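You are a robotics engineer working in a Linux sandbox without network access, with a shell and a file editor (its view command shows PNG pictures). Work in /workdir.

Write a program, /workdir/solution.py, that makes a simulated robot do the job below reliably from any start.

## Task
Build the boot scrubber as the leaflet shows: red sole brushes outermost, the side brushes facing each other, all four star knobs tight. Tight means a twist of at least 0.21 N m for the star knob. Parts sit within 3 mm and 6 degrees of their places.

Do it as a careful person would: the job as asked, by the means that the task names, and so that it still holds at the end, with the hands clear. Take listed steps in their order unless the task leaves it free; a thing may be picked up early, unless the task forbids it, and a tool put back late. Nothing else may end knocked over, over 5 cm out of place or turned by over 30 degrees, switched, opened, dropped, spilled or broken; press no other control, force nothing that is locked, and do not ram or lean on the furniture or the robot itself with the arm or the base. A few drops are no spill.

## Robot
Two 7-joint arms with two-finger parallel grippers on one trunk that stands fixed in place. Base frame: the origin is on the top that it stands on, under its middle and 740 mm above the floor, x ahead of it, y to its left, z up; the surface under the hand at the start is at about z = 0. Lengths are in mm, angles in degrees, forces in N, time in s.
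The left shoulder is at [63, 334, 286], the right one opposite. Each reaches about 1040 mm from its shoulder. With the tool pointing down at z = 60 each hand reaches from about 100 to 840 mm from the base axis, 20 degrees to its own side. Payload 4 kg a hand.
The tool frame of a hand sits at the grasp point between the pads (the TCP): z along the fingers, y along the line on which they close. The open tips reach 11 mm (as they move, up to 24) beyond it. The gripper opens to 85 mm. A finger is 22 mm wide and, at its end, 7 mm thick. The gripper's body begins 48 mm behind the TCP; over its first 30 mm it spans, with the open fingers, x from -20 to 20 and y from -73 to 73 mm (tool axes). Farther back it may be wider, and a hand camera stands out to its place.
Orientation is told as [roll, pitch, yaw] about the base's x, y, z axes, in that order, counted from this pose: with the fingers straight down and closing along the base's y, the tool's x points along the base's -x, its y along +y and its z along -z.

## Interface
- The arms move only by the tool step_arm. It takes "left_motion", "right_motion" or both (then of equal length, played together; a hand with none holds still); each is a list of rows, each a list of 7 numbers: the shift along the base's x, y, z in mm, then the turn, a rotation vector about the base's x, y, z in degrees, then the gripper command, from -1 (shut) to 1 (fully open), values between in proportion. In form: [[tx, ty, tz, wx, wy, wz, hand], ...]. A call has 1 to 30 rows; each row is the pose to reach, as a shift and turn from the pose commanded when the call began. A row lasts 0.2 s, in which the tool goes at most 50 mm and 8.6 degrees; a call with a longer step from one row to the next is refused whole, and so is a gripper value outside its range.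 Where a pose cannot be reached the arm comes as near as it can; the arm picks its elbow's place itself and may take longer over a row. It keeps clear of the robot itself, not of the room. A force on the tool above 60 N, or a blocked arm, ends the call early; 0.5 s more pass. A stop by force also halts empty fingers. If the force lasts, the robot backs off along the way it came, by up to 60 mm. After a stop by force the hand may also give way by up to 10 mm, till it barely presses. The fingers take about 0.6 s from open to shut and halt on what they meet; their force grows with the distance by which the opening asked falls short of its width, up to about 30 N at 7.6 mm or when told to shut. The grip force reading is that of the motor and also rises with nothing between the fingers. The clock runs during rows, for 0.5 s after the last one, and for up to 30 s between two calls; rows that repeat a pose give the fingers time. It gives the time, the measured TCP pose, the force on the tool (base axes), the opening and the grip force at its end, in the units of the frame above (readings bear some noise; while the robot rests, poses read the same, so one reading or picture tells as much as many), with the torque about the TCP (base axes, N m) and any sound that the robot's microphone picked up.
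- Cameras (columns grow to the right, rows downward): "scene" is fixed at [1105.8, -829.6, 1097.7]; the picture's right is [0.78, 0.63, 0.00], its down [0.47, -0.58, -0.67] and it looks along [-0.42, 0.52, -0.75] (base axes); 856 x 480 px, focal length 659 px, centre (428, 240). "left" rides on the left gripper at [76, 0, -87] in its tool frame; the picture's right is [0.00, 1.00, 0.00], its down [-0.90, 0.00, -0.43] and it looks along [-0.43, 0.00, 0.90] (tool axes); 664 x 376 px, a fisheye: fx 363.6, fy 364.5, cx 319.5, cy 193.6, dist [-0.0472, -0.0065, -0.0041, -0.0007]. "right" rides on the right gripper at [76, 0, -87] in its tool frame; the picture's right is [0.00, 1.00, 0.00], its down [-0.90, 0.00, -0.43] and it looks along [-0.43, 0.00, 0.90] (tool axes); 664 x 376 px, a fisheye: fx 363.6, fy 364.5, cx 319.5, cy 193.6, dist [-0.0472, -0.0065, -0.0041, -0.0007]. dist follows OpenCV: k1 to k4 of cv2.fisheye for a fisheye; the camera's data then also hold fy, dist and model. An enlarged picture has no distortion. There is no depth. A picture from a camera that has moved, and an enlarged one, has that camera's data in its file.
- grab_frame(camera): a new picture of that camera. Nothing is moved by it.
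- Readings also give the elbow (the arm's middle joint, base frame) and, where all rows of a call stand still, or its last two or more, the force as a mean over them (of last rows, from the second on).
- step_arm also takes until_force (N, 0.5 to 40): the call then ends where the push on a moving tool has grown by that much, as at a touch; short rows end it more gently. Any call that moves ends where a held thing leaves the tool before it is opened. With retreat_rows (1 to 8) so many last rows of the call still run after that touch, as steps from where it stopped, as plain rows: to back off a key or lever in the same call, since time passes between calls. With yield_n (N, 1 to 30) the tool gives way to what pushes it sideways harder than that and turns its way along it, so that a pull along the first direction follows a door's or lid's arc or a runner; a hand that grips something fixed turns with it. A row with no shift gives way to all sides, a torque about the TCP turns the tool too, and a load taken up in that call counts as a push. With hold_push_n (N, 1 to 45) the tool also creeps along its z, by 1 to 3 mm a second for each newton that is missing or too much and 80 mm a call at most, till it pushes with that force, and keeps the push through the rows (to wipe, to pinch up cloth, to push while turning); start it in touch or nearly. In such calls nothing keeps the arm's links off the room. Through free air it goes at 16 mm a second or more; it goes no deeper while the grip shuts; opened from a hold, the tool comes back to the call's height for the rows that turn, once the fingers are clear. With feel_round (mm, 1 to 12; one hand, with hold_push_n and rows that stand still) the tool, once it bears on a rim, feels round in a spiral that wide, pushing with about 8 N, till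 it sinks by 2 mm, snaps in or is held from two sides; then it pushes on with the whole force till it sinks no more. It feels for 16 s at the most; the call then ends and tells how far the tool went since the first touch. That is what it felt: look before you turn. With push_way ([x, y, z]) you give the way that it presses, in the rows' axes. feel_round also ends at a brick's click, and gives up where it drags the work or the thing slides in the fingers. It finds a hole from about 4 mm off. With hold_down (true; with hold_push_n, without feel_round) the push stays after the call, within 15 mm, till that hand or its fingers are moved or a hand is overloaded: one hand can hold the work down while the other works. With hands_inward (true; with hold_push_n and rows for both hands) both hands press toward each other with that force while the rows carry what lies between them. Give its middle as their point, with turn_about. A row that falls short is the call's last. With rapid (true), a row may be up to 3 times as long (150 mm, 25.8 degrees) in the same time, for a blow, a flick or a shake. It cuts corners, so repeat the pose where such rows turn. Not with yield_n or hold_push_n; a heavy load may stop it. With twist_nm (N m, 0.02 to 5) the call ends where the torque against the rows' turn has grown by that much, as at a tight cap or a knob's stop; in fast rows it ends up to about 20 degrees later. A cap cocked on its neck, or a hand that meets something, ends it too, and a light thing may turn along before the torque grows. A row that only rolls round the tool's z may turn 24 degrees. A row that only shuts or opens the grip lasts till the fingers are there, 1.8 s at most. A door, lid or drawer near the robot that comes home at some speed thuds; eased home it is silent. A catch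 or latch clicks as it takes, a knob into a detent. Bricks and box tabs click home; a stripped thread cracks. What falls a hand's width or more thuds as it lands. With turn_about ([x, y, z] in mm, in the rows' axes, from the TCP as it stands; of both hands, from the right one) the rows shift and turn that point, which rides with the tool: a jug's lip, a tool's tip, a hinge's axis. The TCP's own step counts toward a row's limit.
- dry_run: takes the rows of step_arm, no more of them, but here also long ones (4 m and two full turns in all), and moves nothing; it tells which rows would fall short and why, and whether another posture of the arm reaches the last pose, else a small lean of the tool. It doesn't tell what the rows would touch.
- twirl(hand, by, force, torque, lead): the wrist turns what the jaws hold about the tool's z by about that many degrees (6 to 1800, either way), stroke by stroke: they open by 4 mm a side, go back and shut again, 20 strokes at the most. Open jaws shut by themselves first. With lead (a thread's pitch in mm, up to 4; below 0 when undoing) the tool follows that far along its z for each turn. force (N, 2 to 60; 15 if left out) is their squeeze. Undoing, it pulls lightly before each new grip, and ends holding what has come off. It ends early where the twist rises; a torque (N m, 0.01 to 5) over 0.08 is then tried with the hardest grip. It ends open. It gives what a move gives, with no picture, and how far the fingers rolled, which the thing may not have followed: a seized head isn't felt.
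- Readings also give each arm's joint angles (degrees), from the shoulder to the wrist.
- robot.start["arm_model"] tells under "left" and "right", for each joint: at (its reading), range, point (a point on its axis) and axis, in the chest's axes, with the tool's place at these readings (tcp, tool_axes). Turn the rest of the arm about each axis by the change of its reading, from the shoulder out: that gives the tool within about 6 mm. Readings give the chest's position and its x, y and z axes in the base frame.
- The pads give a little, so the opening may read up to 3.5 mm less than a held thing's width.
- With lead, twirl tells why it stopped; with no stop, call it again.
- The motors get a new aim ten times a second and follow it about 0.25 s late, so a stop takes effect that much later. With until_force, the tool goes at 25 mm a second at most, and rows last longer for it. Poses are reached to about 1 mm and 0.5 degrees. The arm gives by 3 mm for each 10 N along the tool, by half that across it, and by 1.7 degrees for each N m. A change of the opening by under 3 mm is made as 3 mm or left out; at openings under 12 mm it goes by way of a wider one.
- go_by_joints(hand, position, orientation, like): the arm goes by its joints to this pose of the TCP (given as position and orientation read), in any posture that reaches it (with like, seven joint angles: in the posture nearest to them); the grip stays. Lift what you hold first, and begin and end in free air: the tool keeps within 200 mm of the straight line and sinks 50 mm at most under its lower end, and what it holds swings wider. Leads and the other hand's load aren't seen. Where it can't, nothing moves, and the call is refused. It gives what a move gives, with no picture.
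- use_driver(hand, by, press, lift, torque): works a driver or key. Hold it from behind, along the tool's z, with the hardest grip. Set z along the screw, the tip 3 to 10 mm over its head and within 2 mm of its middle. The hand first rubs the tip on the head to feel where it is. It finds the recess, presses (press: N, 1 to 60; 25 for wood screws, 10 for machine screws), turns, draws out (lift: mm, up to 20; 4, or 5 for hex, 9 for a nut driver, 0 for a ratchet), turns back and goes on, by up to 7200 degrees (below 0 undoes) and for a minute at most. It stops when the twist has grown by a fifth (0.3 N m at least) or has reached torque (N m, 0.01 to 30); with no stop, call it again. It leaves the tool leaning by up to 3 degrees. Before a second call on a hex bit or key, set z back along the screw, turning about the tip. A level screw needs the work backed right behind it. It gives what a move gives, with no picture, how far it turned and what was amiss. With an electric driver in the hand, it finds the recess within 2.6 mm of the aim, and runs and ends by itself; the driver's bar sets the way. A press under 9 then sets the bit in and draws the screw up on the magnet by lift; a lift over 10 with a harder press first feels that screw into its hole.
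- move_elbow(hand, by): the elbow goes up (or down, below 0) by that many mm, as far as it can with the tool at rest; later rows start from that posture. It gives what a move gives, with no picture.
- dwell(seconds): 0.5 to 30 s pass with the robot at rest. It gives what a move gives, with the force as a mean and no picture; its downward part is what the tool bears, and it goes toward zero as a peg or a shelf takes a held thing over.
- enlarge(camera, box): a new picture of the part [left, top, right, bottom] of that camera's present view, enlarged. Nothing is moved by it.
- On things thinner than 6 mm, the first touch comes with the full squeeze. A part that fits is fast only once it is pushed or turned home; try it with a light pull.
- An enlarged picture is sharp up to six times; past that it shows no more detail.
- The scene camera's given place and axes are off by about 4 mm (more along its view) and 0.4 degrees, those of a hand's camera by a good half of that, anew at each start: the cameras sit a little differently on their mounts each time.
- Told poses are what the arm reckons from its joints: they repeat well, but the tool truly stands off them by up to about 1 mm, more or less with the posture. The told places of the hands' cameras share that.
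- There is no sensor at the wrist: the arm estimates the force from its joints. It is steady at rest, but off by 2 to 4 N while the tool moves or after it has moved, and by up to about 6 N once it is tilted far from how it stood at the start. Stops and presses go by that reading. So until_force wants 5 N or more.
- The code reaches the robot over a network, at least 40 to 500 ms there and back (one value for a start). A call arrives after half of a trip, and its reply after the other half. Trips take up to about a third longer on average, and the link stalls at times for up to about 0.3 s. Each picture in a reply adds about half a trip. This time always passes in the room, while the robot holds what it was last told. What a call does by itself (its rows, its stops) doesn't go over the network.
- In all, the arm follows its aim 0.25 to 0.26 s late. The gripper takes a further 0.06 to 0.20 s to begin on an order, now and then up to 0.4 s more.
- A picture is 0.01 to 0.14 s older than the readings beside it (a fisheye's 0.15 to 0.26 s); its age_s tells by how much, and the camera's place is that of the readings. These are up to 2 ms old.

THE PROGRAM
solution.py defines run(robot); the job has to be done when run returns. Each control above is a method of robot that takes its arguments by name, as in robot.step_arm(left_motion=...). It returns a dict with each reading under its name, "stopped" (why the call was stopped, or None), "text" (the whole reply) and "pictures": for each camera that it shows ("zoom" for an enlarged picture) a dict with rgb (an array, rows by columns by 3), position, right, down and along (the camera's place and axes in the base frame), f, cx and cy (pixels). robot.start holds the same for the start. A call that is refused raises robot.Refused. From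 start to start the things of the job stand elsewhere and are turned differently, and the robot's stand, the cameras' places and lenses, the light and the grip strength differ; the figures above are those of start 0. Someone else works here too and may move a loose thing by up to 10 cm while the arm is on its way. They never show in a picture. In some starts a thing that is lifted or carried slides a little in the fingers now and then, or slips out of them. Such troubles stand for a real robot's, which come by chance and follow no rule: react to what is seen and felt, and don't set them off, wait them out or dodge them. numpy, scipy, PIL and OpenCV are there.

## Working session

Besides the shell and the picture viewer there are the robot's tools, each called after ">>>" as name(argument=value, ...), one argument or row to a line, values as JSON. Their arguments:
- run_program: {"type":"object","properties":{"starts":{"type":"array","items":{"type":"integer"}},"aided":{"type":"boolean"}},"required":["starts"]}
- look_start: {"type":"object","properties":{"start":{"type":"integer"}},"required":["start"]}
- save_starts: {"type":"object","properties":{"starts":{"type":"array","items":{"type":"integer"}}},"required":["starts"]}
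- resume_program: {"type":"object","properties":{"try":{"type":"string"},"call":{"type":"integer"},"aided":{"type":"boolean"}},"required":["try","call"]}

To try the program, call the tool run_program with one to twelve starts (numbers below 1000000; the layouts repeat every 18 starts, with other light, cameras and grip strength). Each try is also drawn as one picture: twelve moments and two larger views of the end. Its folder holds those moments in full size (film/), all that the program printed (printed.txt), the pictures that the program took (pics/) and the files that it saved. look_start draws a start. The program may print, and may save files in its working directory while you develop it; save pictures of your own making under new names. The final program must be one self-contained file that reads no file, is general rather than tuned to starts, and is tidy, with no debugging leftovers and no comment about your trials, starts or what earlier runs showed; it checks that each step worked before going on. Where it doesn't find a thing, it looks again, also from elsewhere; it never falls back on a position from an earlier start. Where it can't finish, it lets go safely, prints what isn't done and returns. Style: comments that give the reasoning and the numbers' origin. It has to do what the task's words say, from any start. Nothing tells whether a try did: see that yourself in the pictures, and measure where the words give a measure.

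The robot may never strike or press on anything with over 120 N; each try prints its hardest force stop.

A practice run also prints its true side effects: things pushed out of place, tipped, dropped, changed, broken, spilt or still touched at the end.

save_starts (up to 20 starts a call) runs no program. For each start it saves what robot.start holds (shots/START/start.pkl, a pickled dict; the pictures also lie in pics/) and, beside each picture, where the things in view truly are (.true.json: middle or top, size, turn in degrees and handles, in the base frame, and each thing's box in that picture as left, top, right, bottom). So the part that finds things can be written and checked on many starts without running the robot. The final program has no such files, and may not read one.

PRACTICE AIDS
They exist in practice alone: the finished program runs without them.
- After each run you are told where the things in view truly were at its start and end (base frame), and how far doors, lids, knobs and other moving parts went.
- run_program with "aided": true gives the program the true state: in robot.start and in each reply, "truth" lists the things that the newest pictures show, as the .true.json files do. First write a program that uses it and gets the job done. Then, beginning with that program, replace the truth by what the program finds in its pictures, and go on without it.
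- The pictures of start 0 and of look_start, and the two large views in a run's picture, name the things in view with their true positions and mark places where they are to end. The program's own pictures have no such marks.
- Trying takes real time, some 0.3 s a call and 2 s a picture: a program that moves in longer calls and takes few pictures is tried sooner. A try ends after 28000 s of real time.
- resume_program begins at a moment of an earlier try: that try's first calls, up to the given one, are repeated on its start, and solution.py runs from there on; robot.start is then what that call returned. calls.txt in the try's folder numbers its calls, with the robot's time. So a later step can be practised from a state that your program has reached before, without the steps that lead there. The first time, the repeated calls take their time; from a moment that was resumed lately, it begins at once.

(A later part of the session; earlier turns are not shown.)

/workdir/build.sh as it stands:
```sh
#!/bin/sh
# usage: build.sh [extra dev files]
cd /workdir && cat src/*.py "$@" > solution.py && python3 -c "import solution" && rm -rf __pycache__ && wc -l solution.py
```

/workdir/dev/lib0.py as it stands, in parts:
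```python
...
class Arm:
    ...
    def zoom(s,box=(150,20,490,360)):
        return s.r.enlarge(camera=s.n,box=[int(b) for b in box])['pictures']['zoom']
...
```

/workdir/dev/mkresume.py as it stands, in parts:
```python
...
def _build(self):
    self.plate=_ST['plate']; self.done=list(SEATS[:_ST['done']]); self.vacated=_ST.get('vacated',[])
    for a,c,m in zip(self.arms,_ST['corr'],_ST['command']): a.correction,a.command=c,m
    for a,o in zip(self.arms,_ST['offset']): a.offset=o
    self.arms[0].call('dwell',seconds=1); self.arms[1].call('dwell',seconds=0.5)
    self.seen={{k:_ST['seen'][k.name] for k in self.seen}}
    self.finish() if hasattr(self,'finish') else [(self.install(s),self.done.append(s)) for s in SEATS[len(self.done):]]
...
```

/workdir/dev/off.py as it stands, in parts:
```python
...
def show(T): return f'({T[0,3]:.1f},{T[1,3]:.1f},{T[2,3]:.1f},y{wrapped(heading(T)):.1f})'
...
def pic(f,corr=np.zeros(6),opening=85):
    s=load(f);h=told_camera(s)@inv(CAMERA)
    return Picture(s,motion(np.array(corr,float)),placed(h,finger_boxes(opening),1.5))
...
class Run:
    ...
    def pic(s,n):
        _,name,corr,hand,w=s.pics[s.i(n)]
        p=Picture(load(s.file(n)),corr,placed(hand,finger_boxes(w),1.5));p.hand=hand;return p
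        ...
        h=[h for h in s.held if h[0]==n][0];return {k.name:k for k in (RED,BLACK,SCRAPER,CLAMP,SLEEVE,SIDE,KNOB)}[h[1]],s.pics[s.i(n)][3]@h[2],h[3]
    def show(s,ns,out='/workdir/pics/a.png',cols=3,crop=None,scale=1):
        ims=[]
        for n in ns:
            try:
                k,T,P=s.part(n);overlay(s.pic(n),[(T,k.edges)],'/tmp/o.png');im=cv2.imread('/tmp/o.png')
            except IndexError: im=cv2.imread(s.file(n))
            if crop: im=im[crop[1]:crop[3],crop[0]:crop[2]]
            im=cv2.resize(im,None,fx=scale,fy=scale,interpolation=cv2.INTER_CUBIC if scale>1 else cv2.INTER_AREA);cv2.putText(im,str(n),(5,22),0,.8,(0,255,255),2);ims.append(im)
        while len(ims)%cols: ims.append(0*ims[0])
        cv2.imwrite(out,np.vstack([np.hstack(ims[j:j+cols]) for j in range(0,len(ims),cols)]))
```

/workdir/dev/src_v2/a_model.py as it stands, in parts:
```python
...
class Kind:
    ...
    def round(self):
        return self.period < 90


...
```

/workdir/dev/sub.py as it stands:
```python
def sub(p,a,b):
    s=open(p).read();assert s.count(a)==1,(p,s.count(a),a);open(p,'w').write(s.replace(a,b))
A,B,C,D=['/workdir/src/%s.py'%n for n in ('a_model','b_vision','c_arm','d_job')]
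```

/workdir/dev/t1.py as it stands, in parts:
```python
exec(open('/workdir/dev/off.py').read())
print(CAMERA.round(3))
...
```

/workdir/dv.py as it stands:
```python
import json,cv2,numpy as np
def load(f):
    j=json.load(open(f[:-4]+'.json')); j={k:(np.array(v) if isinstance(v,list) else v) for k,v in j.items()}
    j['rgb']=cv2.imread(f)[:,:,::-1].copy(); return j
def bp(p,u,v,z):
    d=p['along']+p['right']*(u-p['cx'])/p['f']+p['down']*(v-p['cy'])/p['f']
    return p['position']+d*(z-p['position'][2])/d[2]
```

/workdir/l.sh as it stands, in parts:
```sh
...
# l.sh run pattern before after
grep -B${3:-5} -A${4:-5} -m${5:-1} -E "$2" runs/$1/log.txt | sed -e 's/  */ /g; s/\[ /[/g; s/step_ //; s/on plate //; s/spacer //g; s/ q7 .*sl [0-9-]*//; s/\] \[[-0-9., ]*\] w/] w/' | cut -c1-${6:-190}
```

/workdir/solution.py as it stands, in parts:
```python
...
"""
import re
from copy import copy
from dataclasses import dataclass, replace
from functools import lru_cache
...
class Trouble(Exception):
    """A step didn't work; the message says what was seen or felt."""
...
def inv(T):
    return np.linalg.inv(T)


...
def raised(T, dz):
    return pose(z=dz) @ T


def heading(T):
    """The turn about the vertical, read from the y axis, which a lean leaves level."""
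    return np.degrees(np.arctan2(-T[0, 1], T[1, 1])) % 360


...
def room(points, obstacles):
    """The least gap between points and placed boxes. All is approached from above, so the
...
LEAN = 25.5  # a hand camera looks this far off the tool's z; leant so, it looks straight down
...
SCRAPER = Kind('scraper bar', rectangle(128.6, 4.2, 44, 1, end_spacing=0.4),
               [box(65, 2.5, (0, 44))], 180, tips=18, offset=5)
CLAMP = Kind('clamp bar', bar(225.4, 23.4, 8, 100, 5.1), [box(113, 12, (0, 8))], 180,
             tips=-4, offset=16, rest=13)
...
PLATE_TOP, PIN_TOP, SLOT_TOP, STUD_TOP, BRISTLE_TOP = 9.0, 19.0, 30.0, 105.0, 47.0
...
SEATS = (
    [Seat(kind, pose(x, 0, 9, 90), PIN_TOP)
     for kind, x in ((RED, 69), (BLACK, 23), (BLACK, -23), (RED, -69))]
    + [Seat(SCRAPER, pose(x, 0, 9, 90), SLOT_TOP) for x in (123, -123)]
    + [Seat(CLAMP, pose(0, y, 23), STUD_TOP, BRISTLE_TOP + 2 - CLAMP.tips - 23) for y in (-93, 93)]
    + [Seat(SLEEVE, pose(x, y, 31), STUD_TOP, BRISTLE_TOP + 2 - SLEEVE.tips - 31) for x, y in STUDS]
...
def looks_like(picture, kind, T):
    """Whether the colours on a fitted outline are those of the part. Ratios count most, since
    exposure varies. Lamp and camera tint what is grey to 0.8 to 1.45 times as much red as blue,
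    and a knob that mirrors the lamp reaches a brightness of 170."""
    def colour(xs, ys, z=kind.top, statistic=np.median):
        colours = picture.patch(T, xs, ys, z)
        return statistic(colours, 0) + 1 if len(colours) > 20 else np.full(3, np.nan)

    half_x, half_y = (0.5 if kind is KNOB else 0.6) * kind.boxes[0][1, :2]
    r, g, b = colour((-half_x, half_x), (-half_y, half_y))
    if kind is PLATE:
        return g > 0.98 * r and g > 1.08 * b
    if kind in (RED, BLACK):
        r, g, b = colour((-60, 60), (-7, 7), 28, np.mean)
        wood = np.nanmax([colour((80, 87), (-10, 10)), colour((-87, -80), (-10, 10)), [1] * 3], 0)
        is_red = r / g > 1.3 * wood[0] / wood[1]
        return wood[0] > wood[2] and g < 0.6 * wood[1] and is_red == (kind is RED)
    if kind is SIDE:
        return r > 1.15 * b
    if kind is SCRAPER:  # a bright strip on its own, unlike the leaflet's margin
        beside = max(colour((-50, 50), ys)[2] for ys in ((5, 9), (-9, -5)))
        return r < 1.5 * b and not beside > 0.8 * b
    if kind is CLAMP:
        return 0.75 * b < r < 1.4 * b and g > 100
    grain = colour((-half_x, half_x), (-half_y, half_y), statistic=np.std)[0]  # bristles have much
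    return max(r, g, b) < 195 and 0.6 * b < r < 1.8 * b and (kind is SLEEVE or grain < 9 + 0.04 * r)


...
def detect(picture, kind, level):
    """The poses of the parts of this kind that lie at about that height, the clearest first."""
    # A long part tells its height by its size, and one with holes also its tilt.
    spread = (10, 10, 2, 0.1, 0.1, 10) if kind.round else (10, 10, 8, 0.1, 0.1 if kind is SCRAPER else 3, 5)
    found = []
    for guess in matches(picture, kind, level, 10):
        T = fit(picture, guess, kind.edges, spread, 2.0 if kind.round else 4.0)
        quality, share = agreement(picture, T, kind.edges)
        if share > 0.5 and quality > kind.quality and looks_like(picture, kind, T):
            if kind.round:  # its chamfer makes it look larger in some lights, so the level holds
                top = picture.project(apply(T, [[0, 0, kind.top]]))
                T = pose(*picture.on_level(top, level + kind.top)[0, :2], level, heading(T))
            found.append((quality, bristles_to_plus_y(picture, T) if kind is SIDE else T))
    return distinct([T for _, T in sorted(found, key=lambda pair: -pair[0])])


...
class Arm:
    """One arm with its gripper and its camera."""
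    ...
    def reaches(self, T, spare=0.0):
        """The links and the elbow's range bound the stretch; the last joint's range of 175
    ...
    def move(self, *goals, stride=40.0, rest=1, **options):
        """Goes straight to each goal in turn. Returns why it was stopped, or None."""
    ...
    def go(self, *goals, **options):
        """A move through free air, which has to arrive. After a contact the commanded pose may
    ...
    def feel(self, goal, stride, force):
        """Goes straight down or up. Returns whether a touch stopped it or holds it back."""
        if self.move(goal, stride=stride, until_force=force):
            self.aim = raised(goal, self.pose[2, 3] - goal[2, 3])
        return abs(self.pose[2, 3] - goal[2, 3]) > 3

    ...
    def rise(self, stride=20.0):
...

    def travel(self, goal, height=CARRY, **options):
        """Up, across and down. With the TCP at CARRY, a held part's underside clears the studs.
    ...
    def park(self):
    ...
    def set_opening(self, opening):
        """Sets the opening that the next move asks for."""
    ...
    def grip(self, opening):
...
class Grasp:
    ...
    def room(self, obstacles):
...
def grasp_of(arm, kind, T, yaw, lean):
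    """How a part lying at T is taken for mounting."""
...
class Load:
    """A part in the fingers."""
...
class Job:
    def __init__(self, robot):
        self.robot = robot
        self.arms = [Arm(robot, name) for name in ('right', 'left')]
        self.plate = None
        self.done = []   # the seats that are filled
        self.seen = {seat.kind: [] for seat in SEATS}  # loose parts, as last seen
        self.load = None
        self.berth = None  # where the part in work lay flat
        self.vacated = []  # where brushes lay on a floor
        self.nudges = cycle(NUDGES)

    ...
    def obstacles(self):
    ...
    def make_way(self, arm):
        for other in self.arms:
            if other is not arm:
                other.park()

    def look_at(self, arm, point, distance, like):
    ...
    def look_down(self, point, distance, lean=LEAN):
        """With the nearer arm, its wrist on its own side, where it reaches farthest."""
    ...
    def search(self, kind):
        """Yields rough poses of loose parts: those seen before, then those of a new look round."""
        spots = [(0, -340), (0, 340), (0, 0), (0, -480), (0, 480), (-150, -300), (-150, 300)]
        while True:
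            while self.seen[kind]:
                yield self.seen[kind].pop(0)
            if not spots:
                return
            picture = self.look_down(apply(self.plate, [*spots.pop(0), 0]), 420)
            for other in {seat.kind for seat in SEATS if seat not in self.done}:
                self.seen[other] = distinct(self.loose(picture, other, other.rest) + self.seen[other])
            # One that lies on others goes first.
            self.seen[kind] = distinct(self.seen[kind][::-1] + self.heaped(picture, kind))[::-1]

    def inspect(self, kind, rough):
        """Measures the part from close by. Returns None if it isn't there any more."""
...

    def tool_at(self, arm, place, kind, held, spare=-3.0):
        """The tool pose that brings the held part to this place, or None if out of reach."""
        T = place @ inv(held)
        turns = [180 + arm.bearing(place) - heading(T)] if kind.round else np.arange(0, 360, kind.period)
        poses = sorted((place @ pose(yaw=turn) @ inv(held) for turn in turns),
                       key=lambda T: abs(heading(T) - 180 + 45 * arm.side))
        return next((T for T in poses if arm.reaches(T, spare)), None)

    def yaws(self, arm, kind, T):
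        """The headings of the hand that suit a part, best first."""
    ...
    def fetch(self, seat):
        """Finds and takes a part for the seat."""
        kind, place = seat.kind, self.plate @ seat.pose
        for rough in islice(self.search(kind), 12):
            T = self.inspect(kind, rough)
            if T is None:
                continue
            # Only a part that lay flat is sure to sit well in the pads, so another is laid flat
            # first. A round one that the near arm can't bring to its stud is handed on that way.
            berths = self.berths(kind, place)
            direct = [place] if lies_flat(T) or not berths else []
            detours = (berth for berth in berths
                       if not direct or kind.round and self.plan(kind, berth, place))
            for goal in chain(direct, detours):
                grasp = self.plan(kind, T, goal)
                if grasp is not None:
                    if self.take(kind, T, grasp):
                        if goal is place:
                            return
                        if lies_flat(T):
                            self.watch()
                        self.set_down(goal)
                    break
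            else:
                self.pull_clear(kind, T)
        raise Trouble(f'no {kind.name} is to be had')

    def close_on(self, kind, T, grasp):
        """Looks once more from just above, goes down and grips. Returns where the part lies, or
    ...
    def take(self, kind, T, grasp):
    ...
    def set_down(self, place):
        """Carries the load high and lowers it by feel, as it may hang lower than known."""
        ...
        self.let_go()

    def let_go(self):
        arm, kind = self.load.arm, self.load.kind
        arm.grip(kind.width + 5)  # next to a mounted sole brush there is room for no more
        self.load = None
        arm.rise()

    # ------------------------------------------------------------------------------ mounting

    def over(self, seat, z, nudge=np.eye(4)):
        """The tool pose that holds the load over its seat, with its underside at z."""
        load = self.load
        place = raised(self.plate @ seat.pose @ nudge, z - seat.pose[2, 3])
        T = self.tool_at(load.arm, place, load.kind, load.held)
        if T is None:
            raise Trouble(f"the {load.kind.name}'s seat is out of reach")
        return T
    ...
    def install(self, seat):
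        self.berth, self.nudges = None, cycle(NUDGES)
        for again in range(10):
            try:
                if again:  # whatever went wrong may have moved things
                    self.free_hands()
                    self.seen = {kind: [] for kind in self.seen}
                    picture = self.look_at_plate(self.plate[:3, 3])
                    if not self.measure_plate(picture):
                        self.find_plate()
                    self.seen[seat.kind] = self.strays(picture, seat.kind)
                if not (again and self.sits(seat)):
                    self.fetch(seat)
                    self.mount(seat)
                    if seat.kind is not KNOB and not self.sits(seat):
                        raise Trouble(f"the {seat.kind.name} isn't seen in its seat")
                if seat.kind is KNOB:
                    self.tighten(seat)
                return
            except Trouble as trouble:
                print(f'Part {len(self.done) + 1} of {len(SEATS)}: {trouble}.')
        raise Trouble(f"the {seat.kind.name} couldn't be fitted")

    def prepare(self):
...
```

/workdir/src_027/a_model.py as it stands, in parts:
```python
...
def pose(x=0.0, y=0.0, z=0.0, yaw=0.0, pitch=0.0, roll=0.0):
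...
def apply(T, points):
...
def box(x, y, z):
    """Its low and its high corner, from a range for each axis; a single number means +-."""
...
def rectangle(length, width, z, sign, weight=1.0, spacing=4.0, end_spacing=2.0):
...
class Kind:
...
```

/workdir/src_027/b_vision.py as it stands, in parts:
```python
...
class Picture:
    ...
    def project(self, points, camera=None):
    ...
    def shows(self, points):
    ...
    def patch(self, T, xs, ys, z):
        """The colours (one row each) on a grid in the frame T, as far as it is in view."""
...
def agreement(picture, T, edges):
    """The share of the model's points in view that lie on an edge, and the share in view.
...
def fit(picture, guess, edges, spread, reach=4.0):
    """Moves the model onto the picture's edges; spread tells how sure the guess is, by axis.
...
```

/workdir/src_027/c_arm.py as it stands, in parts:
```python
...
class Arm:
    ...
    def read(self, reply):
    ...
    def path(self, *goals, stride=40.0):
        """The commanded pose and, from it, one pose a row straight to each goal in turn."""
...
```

View /workdir/pics/ends.png

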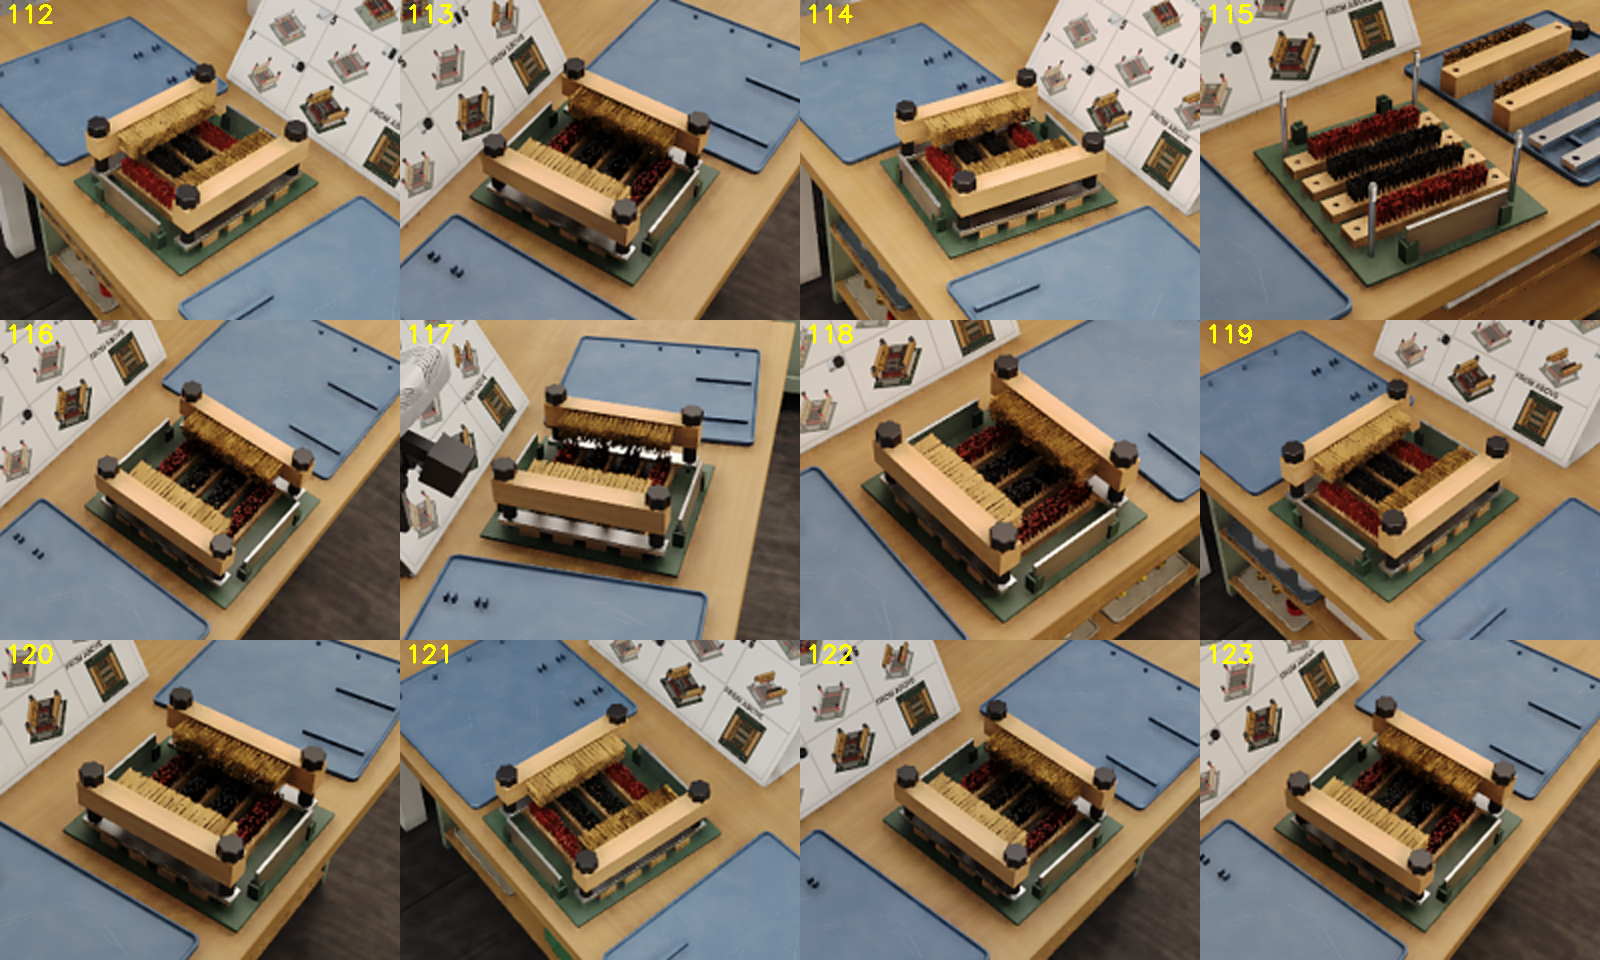

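View /workdir/runs/029_start115/film.png

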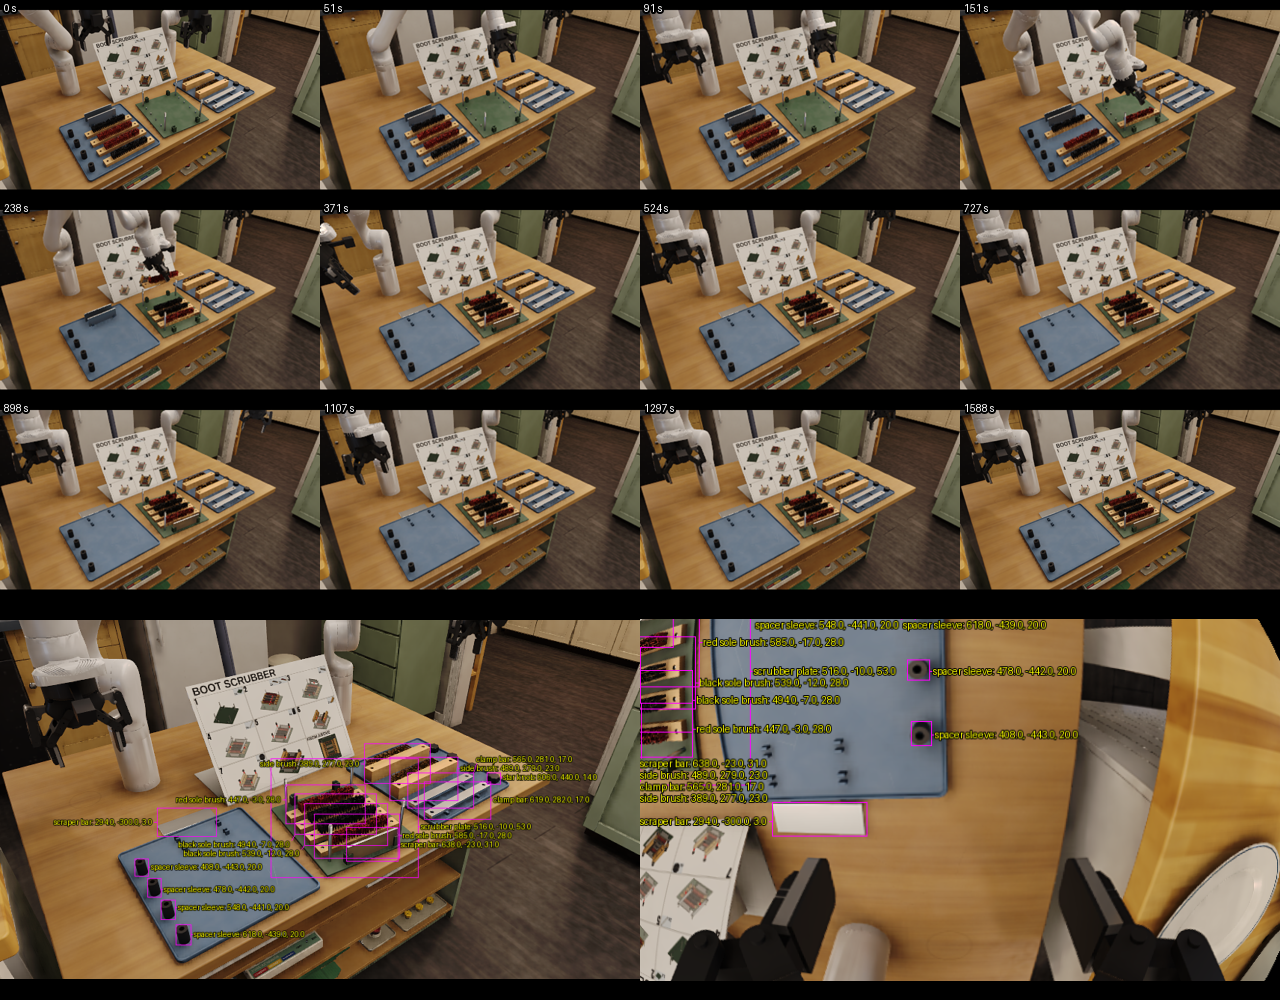

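```bash
cd /workdir && cat > dev/t32.py <<'EOF'
exec(open('/workdir/dev/off.py').read())
FALLEN = Kind('fallen', rectangle(129.6, 43.6, 5, 0), [box(65, 22, (0, 5))], 180, tips=1)
T0=pose(294,-300,0,89)
fs=sorted(glob.glob('/workdir/runs/029_start115/pics/*zoom.png'),key=lambda f:int(os.path.basename(f).split('_')[0]))
ims=[]
for f in fs:
    n=int(os.path.basename(f).split('_')[0])
    if not 195<n<300: continue
    p=pic(f)
    if p.shows(apply(T0,FALLEN.edges[:,:3])).mean()>0.6:
        T=fit(p,T0,FALLEN.edges,(10,10,3,.1,.1,5),6.0)
        print(n,show(T),np.round(agreement(p,T,FALLEN.edges),2),np.median(p.patch(T,(-40,40),(-12,12),5),0),p.camera[:3,3])
        u=p.project(T[:3,3]).astype(int); im=cv2.copyMakeBorder(cv2.imread(f),150,150,150,150,0)[u[1]:u[1]+300,u[0]:u[0]+300]; ims.append(im)
print(im.shape,p.image.shape)
cv2.imwrite('/workdir/pics/a.png',np.hstack(ims[:5]))
EOF
python3 dev/t32.py
```

```text
205 (299.0,-300.1,-0.0,y88.7) [0. 1.] [163.88 130.14  84.95] [ 352.2 -296.9  279.9]
208 (297.9,-300.3,0.2,y87.8) [0.05 0.86] [174.72 137.23  86.97] [ 352.3 -271.2  219.5]
212 (296.4,-301.0,-0.1,y84.5) [0.   0.61] [158.49 124.16  78.58] [ 351.3 -271.6  160.4]
228 (291.8,-299.5,-2.7,y89.0) [1. 1.] [194.37 190.89 184.21] [ 481.7 -348.6  419.9]
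231 (292.7,-300.5,-3.6,y89.0) [1.   0.78] [192.57 189.14 181.78] [ 392.4 -296.2  279.2]
260 (291.8,-299.5,-2.9,y89.0) [1. 1.] [194.6  191.24 184.64] [ 480.2 -349.   419.3]
280 (292.4,-299.1,-1.2,y89.0) [1. 1.] [221.27 211.89 205.14] [ 467.3 -488.3  420.4]
295 (292.0,-299.9,-4.4,y88.9) [1. 1.] [225.41 220.62 213.72] [ 336.  -294.1  419.6]
(300, 300, 3) (664, 664, 3)
```

View /workdir/pics/a.png

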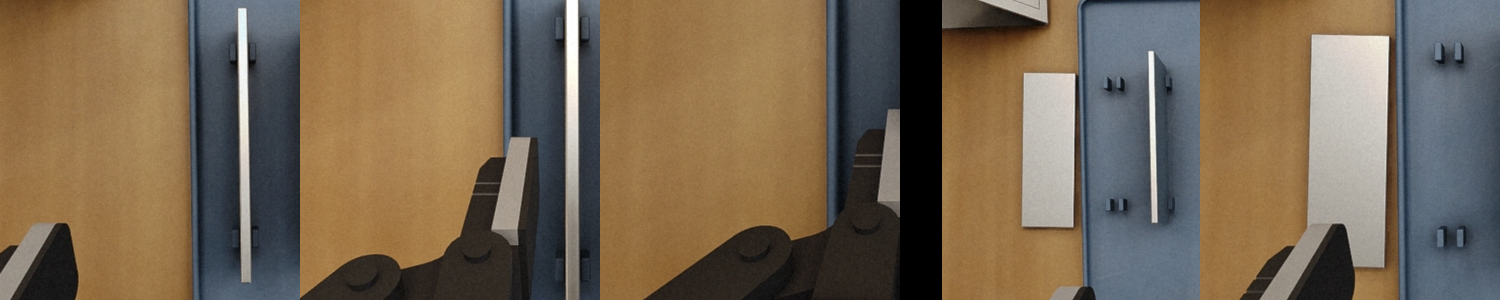

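```bash
cd /workdir && python3 - <<'EOF'
exec(open('/workdir/dev/sub.py').read())
sub(A, '''CLAMP = Kind(''', '''FALLEN = Kind('fallen scraper bar', rectangle(129.6, 43.6, 5, 0), [box(65, 22, (0, 5))], 180,
              tips=1, rest=0)
CLAMP = Kind(''')
sub(B, '''    if kind is CLAMP:
''', '''    if kind in (CLAMP, FALLEN):
''')
sub(B, '''    # A long part tells its height by its size, and one with holes also its tilt.
    spread = (10, 10, 2, 0.1, 0.1, 10) if kind.round else (10, 10, 8, 0.1, 0.1 if kind is SCRAPER else 3, 5)
''', '''    # A long part tells its height by its size, and one with holes or a wide face also its tilt.
    tilt = {SCRAPER: (0.1, 0.1), FALLEN: (10, 5)}.get(kind, (0.1, 3))
    spread = (10, 10, 2, 0.1, 0.1, 10) if kind.round else (10, 10, 8, *tilt, 5)
''')
sub(D, '''        self.seen = {seat.kind: [] for seat in SEATS}  # loose parts, as last seen
''', '''        self.seen = defaultdict(list)  # loose parts by their kind, as last seen
''')
sub(A, '''import re
''', '''import re
from collections import defaultdict
''')
sub(D, '''                    self.seen = {kind: [] for kind in self.seen}
''', '''                    self.seen.clear()
''')
sub(D, '''            for other in {seat.kind for seat in SEATS if seat not in self.done}:
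''', '''            for other in {kind} | {seat.kind for seat in SEATS if seat not in self.done}:
''')
sub(D, '''        for other in self.arms:
            if other is not arm:
                other.park()
''', '''        for other in self.arms:
            if other is not arm and not (self.load and self.load.arm is other):
                other.park()
''')
sub(D, '''        for rough in islice(self.search(kind), 12):
            T = self.inspect(kind, rough)
            if T is None:
                continue
            # Only a part''', '''        for T in chain(self.measured(kind), self.stood_up() if kind is SCRAPER else ()):
            # Only a part''')
sub(D, '''    def tool_at(self, arm, place, kind, held, spare=-3.0):
''', '''    def measured(self, kind):
        """Yields exact poses of loose parts."""
        for rough in islice(self.search(kind), 12):
            T = self.inspect(kind, rough)
            if T is not None:
                yield T

    def tool_at(self, arm, place, kind, held, spare=-3.0):
''')
sub(D, '''    # ------------------------------------------------------------------------------ mounting
''', '''    # ------------------------------------------------------------------------------ a fallen scraper

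    def stood_up(self):
        """Stands up a scraper that lies flat, and yields its pose.

        It can be taken only by its edges then, so it has to change hands: the right one lays it
        on the sole bristles, the left one holds it upright, and the right one takes it by its
        faces and stands it on the floor where a brush lay.
        """
        left = self.arms[1]
        ledge = self.plate @ pose(0, 0, BRISTLE_TOP, 90)
        dragged = False
        for T in self.measured(FALLEN):
            if T[2, 3] > BRISTLE_TOP - 5:
                # 45 mm off its middle, the left fingers leave 18 mm of room for the right ones.
                yaw = self.yaws(left, FALLEN, T)[0]
                end = pose(*T[:2, 3], BRISTLE_TOP, yaw) @ pose(-45)
                if self.take(FALLEN, T, grasp_of(left, FALLEN, end, yaw, 0)):
                    self.hand_over()
                    yield from self.measured(SCRAPER)
            elif not dragged:
                self.drag_clear(T)
                dragged = True
            elif self.take(FALLEN, T, self.edge_grasp(T)):
                self.set_down(ledge)

    def edge_grasp(self, T):
        """Near the shoulder, only a wide lean keeps the wrist far enough from it."""
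        right = self.arms[0]
        for lean in (LEAN, 40, 55):
            grasp = grasp_of(right, FALLEN, T, self.yaws(right, FALLEN, T)[0], lean)
            if right.reaches(grasp.pose, 10):
                return grasp
        raise Trouble('the fallen scraper bar is out of reach')

    def drag_clear(self, T):
        """A tray's rim or clip beside it leaves a finger no room. So the shut tips press on its
        face and draw it by two fingers' thickness toward the side that looks plainer."""
        picture = self.look_down(T[:3, 3], 230)
        side = min((1, -1), key=lambda side: picture.patch(T, (-60, 60), (25 * side, 45 * side), 0).std())
        tips = replace(self.edge_grasp(T), point=apply(T, [0, -5 * side, FALLEN.top]), width=0)
        arm, way = tips.arm, pose(*T[:2, 1] * 15 * side)
        self.make_way(arm)
        arm.set_opening(0)
        arm.travel(raised(tips.pose, 20), rest=2)
        arm.feel(raised(tips.pose, -5), 2, 8)
        arm.move(way @ arm.aim, stride=2, hold_push_n=8, push_way=[0, 0, -1])
        arm.rise()
        self.seen[FALLEN].insert(0, way @ T)

    def hand_over(self):
        """Between the arms, and so high that the level left gripper (73 mm each way) clears the
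        studs. It rolls by 88 degrees only, since at 90 its pose would have no heading."""
        right, left = self.arms
        middle = pose(520, -60, 215)
        upright = raised(middle, -SCRAPER.top / 2)
        level = self.tool_at(left, middle @ pose(z=-FALLEN.top / 2), FALLEN, self.load.held)
        grasp = grasp_of(right, SCRAPER, upright, 180, LEAN)
        left.travel(level)
        left.go(middle @ pose(roll=-88) @ inv(middle) @ level, rest=2)
        try:
            self.close_on(SCRAPER, upright, grasp)
        except Trouble:
            right.grip(grasp.opening)
            right.go(raised(right.aim, 50), right.home)
            raise
        floor = max(self.vacated, key=lambda T: room([T[:3, 3]], self.obstacles()))
        self.berth = floor
        self.load = Load(right, SCRAPER, floor, inv(right.pose) @ upright, inv(right.pose) @ upright)
        left.grip(FALLEN.width + 14)
        left.go(pose(y=60) @ left.aim)
        left.park()
        self.set_down(floor)

    # ------------------------------------------------------------------------------ mounting
''')
EOF
cat > dev/x_fall.py <<'EOF'

def _build(self):
    self.done = list(SEATS[:5])
    self.prepare()
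    self.vacated = [pose(x, -290, 5, 91) for x in (564, 622, 448, 506)]
    self.seen.clear()
    self.install(SEATS[5]); self.done.append(SEATS[5])
Job.build = _build
_ainit = Arm.__init__
def _ai(self, robot, name):
    robot.start.setdefault('pictures', {})
    if name not in robot.start['pictures']: robot.start['pictures'][name] = robot.grab_frame(camera=name)['pictures'][name]
    _ainit(self, robot, name)
Arm.__init__ = _ai
_tries = [0]
_fh = Job.free_hands
def _fh2(self):
    _tries[0] += 1
    if _tries[0] > 3: raise SystemExit
    return _fh(self)
Job.free_hands = _fh2
EOF
sed -i "s/self.seen={{k:_ST\['seen'\]\[k.name\] for k in self.seen}}/self.seen.update({{s.kind:_ST['seen'].get(s.kind.name,[]) for s in SEATS}})/" dev/mkresume.py; grep -n "self.seen" dev/mkresume.py
./build.sh dev/debug.py dev/x_fall.py; python3 -c "exec(open('solution.py').read())"; sed -n 255,262p runs/029_start115/calls.txt
```

```text
14:    self.seen.update({{s.kind:_ST['seen'].get(s.kind.name,[]) for s in SEATS}})
1543 solution.py
255 400.1 s step_arm
256 401.3 s step_arm
257 401.5 s enlarge
258 408.6 s step_arm
259 410.1 s step_arm
260 411.1 s step_arm
261 413.9 s step_arm
262 415.4 s step_arm
```

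>>> resume_program(
  try="029_start115",
  call=260,
)

```text
start 115: the program ran to its end; ended at 1229 s after 407 calls; force stops 1, the hardest at 60 N; side effects: scrub left is still touched; scrub scraper1 is still touched; picture: runs/030_start115/film.png
truly, at the start (base frame, mm): scrubber plate middle [516.0, -10.0, 53.0], turned 84.0 degrees; red sole brush middle [564.0, -290.0, 24.0], turned 91.0 degrees; black sole brush middle [622.0, -289.0, 24.0], turned 91.0 degrees; black sole brush middle [448.0, -292.0, 24.0], turned 91.0 degrees; red sole brush middle [506.0, -291.0, 24.0], turned 91.0 degrees; scraper bar middle [392.0, -296.0, 27.0], turned 91.0 degrees; clamp bar middle [619.0, 282.0, 17.0], turned 91.0 degrees; side brush middle [489.0, 279.0, 23.0], turned 91.0 degrees; scraper bar middle [352.0, -297.0, 27.0], turned 91.0 degrees; clamp bar middle [565.0, 281.0, 17.0], turned 91.0 degrees; side brush middle [389.0, 277.0, 23.0], turned 91.0 degrees; spacer sleeve middle [618.0, -439.0, 20.0], turned 91.0 degrees; spacer sleeve middle [548.0, -440.0, 20.0], turned 91.0 degrees; spacer sleeve middle [478.0, -442.0, 20.0], turned 91.0 degrees; spacer sleeve middle [408.0, -443.0, 20.0], turned 91.0 degrees; star knob middle [606.0, 440.0, 14.0], turned 91.0 degrees
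truly, at the end (base frame, mm): scrubber plate middle [516.0, -10.0, 53.0], turned 84.0 degrees; red sole brush middle [447.0, -3.0, 28.0], turned 84.0 degrees; black sole brush middle [494.0, -7.0, 28.0], turned 84.0 degrees; black sole brush middle [539.0, -12.0, 28.0], turned 84.0 degrees; red sole brush middle [585.0, -17.0, 28.0], turned 84.0 degrees; scraper bar middle [638.0, -23.0, 31.0], turned 84.0 degrees; clamp bar middle [619.0, 282.0, 17.0], turned 91.0 degrees; side brush middle [489.0, 279.0, 23.0], turned 91.0 degrees; scraper bar middle [211.0, -282.0, 2.0], turned 88.0 degrees; clamp bar middle [565.0, 281.0, 17.0], turned 91.0 degrees; side brush middle [389.0, 277.0, 23.0], turned 91.0 degrees; spacer sleeve middle [520.0, -440.0, 20.0], turned 88.0 degrees; spacer sleeve middle [450.0, -438.0, 20.0], turned 88.0 degrees; spacer sleeve middle [380.0, -436.0, 20.0], turned 88.0 degrees; spacer sleeve middle [310.0, -434.0, 20.0], turned 88.0 degrees; star knob middle [606.0, 440.0, 14.0], turned 91.0 degrees
Part 6 of 18: the fingers shut to 4 mm, not on the fallen scraper bar.
Part 6 of 18: the fingers shut to 24 mm, not on the fallen scraper bar.
Part 6 of 18: the fingers shut to 4 mm, not on the fallen scraper bar.
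Part 6 of 18: the fingers shut to 4 mm, not on the fallen scraper bar.
done 5 calls 407 clock 1228.7 real 912 cpu 192
```

```bash
cd /workdir && awk '/loose.*fallen/{f=1} f' runs/030_start115/log.txt | grep -v "loose.*\(sleeve\|knob\|side\|clamp\)" | sed -e 's/  */ /g; s/\[ /[/g; s/step_ //; s/ q7 .*sl [0-9-]*//; s/\] \[[-0-9., ]*\] w/] w/; s/fallen scraper bar/F/g' | cut -c1-210 | head -42
```

```text
 loose [pic116 F 0] -> [<294.1 -299.4 -2.6 r-0.5 p0.0 y89.1>] pic116 
 loose [pic116 F 20.00] -> [<298.3 -301.9 6.2 r-3.0 p-0.8 y88.7>] pic116 
 heaped [pic116 F] -> [<298.3 -301.9 6.2 r-3.0 p-0.8 y88.7>] pic116 
 117 r t 632.2 <293.7 -330.2 162.5 r0.2 p25.5 y-90.1> err [-0.4 0.1 0.5] F [3.4, 0.5, 1.2] w 85.2 
 118 r t 633.6 <294.3 -330.2 121.3 r0.1 p25.4 y-90.1> err [0.2 0.1 -0.1] F [1.8, 0.8, 2.8] w 85.2 
 loose [pic119 F -2.65] -> [<294.0 -300.2 -2.3 r-0.1 p0.6 y88.8>] pic119 
 inspect [F <294.1 -299.4 -2.6 r-0.5 p0.0 y89.1>] -> <294.2 -299.7 -0.0 r0.0 p-0.0 y88.6> pic119 
 120 r t 635.6 <294.1 -330.7 162.2 r-0.1 p25.5 y-89.7> err [-0.1 -0.1 0.2] F [1.3, 0.9, 0.1] w 85.2 
 121 r t 637.1 <293.6 -331.1 119.2 r-0.1 p25.5 y-89.8> err [-0.6 -0.5 0.2] F [0.0, 2.9, 2.4] w 85.2 
 edge_grasp [<294.2 -299.7 -0.0 r0.0 p-0.0 y88.6>] -> G(r [294.2 -299.7 1.5] y269 l40 w44/58) pic122 
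 123 r t 638.9 <289.5 -314.7 162.0 r0.0 p39.8 y-91.6> err [0.6 0.1 -0. ] F [2.2, 0.9, 1.3] w 0.0 
 124 r t 640.6 <288.8 -314.5 50.2 r-0.2 p40.0 y-91.5> err [-0.1 0.3 -0. ] F [0.9, 1.9, 1.7] w 0.0 
 125 r t 644.0 <289.2 -314.9 29.6 r-0.2 p40.0 y-91.5> err [0.3 -0.1 4.4] F [1.7, -1.0, 4.3] w 0.0 {'until_force': 8} ["stopped in row 13 (right hand): the force on the tool changed by as much as was asked; the 
 126 r t 646.4 <301.9 -315.0 29.3 r-0.2 p40.1 y-91.2> err [-2. 0.2 -0.3] F [-3.6, 1.1, 7.7] w 0.0 {'hold_push_n': 8, 'push_way': [0, 0, -1]} 
 127 r t 648.5 <303.1 -315.3 159.7 r0.2 p39.8 y-91.1> err [-0.2 -0.2 -2.3] F [2.1, 1.7, 0.2] w 0.0 
 128 r t 649.4 <304.2 -314.7 161.5 r-0.4 p40.1 y-91.5> err [0.9 0.4 -0.5] F [0.9, 2.0, 0.5] w 0.0 
 drag_clear [<294.2 -299.7 -0.0 r0.0 p-0.0 y88.6>] -> None pic122 
 129 r t 651.4 <309.4 -331.2 162.4 r-0.1 p25.6 y-90.1> err [0.2 -0.2 0.4] F [0.1, 3.9, 0.4] w 85.2 
 130 r t 652.7 <309.7 -330.8 123.9 r-0.1 p25.7 y-90.1> err [0.5 0.2 -0.1] F [3.8, 1.5, 1.4] w 85.2 
 loose [pic131 F -0.00] -> [<300.5 -299.3 -2.4 r-2.1 p0.5 y90.8>] pic131 
 inspect [F <309.2 -300.1 -0.0 r0.0 p-0.0 y88.6>] -> <300.5 -299.3 -2.4 r-2.1 p0.5 y90.8> pic131 
 edge_grasp [<300.5 -299.3 -2.4 r-2.1 p0.5 y90.8>] -> G(r [300.4 -299.2 -0.9] y271 l40 w44/58) pic131 
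 132 r t 654.6 <300.7 -313.0 162.2 r0.1 p39.8 y-89.1> err [0. 0.2 0.2] F [2.4, 1.3, 2.2] w 58.0 
 133 r t 656.3 <300.4 -312.6 42.7 r0.0 p40.0 y-89.1> err [-0.3 0.6 -0.2] F [3.4, 1.4, 2.8] w 58.5 
 135 r t 658.4 <301.0 -313.6 25.5 r0.1 p40.0 y-89.0> err [0.4 -0.3 2.6] F [2.1, 2.4, 5.2] w 58.5 {'until_force': 10} ["stopped in row 5 (right hand): the force on the tool changed by as much as was asked; the c
 136 r t 662.0 <302.7 -313.8 29.5 r0.5 p40.3 y-88.7> err [2.1 -0.5 4. ] F [7.8, 0.7, 13.1] w 4.1 
 !! take the fingers shut to 4 mm, not on the F
 137 r t 664.0 <302.7 -314.0 29.7 r0.4 p40.3 y-88.8> err [2.1 -0.7 4.2] F [2.6, 1.3, 1.1] w 10.0 
 138 r t 666.1 <300.4 -313.9 162.7 r0.5 p40.1 y-88.8> err [-0.2 -0.6 0.7] F [2.0, 2.3, -0.2] w 10.0 
 139 r t 668.8 <516.1 -40.5 269.2 r-0.2 p25.3 y-89.8> err [0.6 0.7 0.2] F [1.2, 0.0, 0.4] w 85.2 
 140 r t 670.0 <515.6 -40.7 269.3 r0.1 p25.5 y-89.7> err [0.1 0.5 0.3] F [1.4, 0.9, 0.4] w 85.2 
 fit_plate [pic141] -> [<515.7 -9.7 -0.1 r0.0 p-0.0 y-5.7> 1.00 0.86] pic141 
 measure_plate [pic141] -> True pic141 plate <515.7 -9.7 -0.1 r0.0 p-0.0 y-5.7> 
 heaped [pic141 scraper bar] -> [] pic141 
 strays [pic141 scraper bar] -> [] pic141 
 142 r t 674.0 <445.6 -356.0 291.3 r0.1 p7.1 y-155.8> err [0.2 -0.4 -0.5] F [0.9, 2.7, 1.6] w 85.2 
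 143 r t 675.6 <419.9 -471.1 300.1 r-0.2 p-0.0 y179.7> err [-0.1 -1.1 0.1] F [1.2, 1.4, -0.4] w 85.2 
 144 r t 676.5 <420.3 -470.3 300.0 r-0.1 p-0.0 y179.8> err [0.3 -0.3 0. ] F [1.2, 1.4, -0.4] w 85.2 
 145 l t 679.5 <400.3 149.1 205.7 r-0.1 p18.8 y113.9> err [-0.1 -0.7 -0.3] F [-2.0, 2.2, -1.4] w 85.2 
 146 l t 681.0 <394.0 32.2 172.0 r-0.0 p25.4 y89.9> err [0.6 -1.2 0.1] F [-0.4, -0.3, -1.3] w 85.2 
 147 l t 682.2 <393.8 33.5 172.0 r-0.1 p25.5 y90.1> err [0.4 0.1 0.1] F [0.4, -0.3, -1.9] w 85.2 
 149 l t 683.9 <393.4 0.8 175.8 r0.2 p10.0 y89.8> err [0. 0.3 -0.1] F [-0.7, 0.4, -0.8] w 85.2 
```

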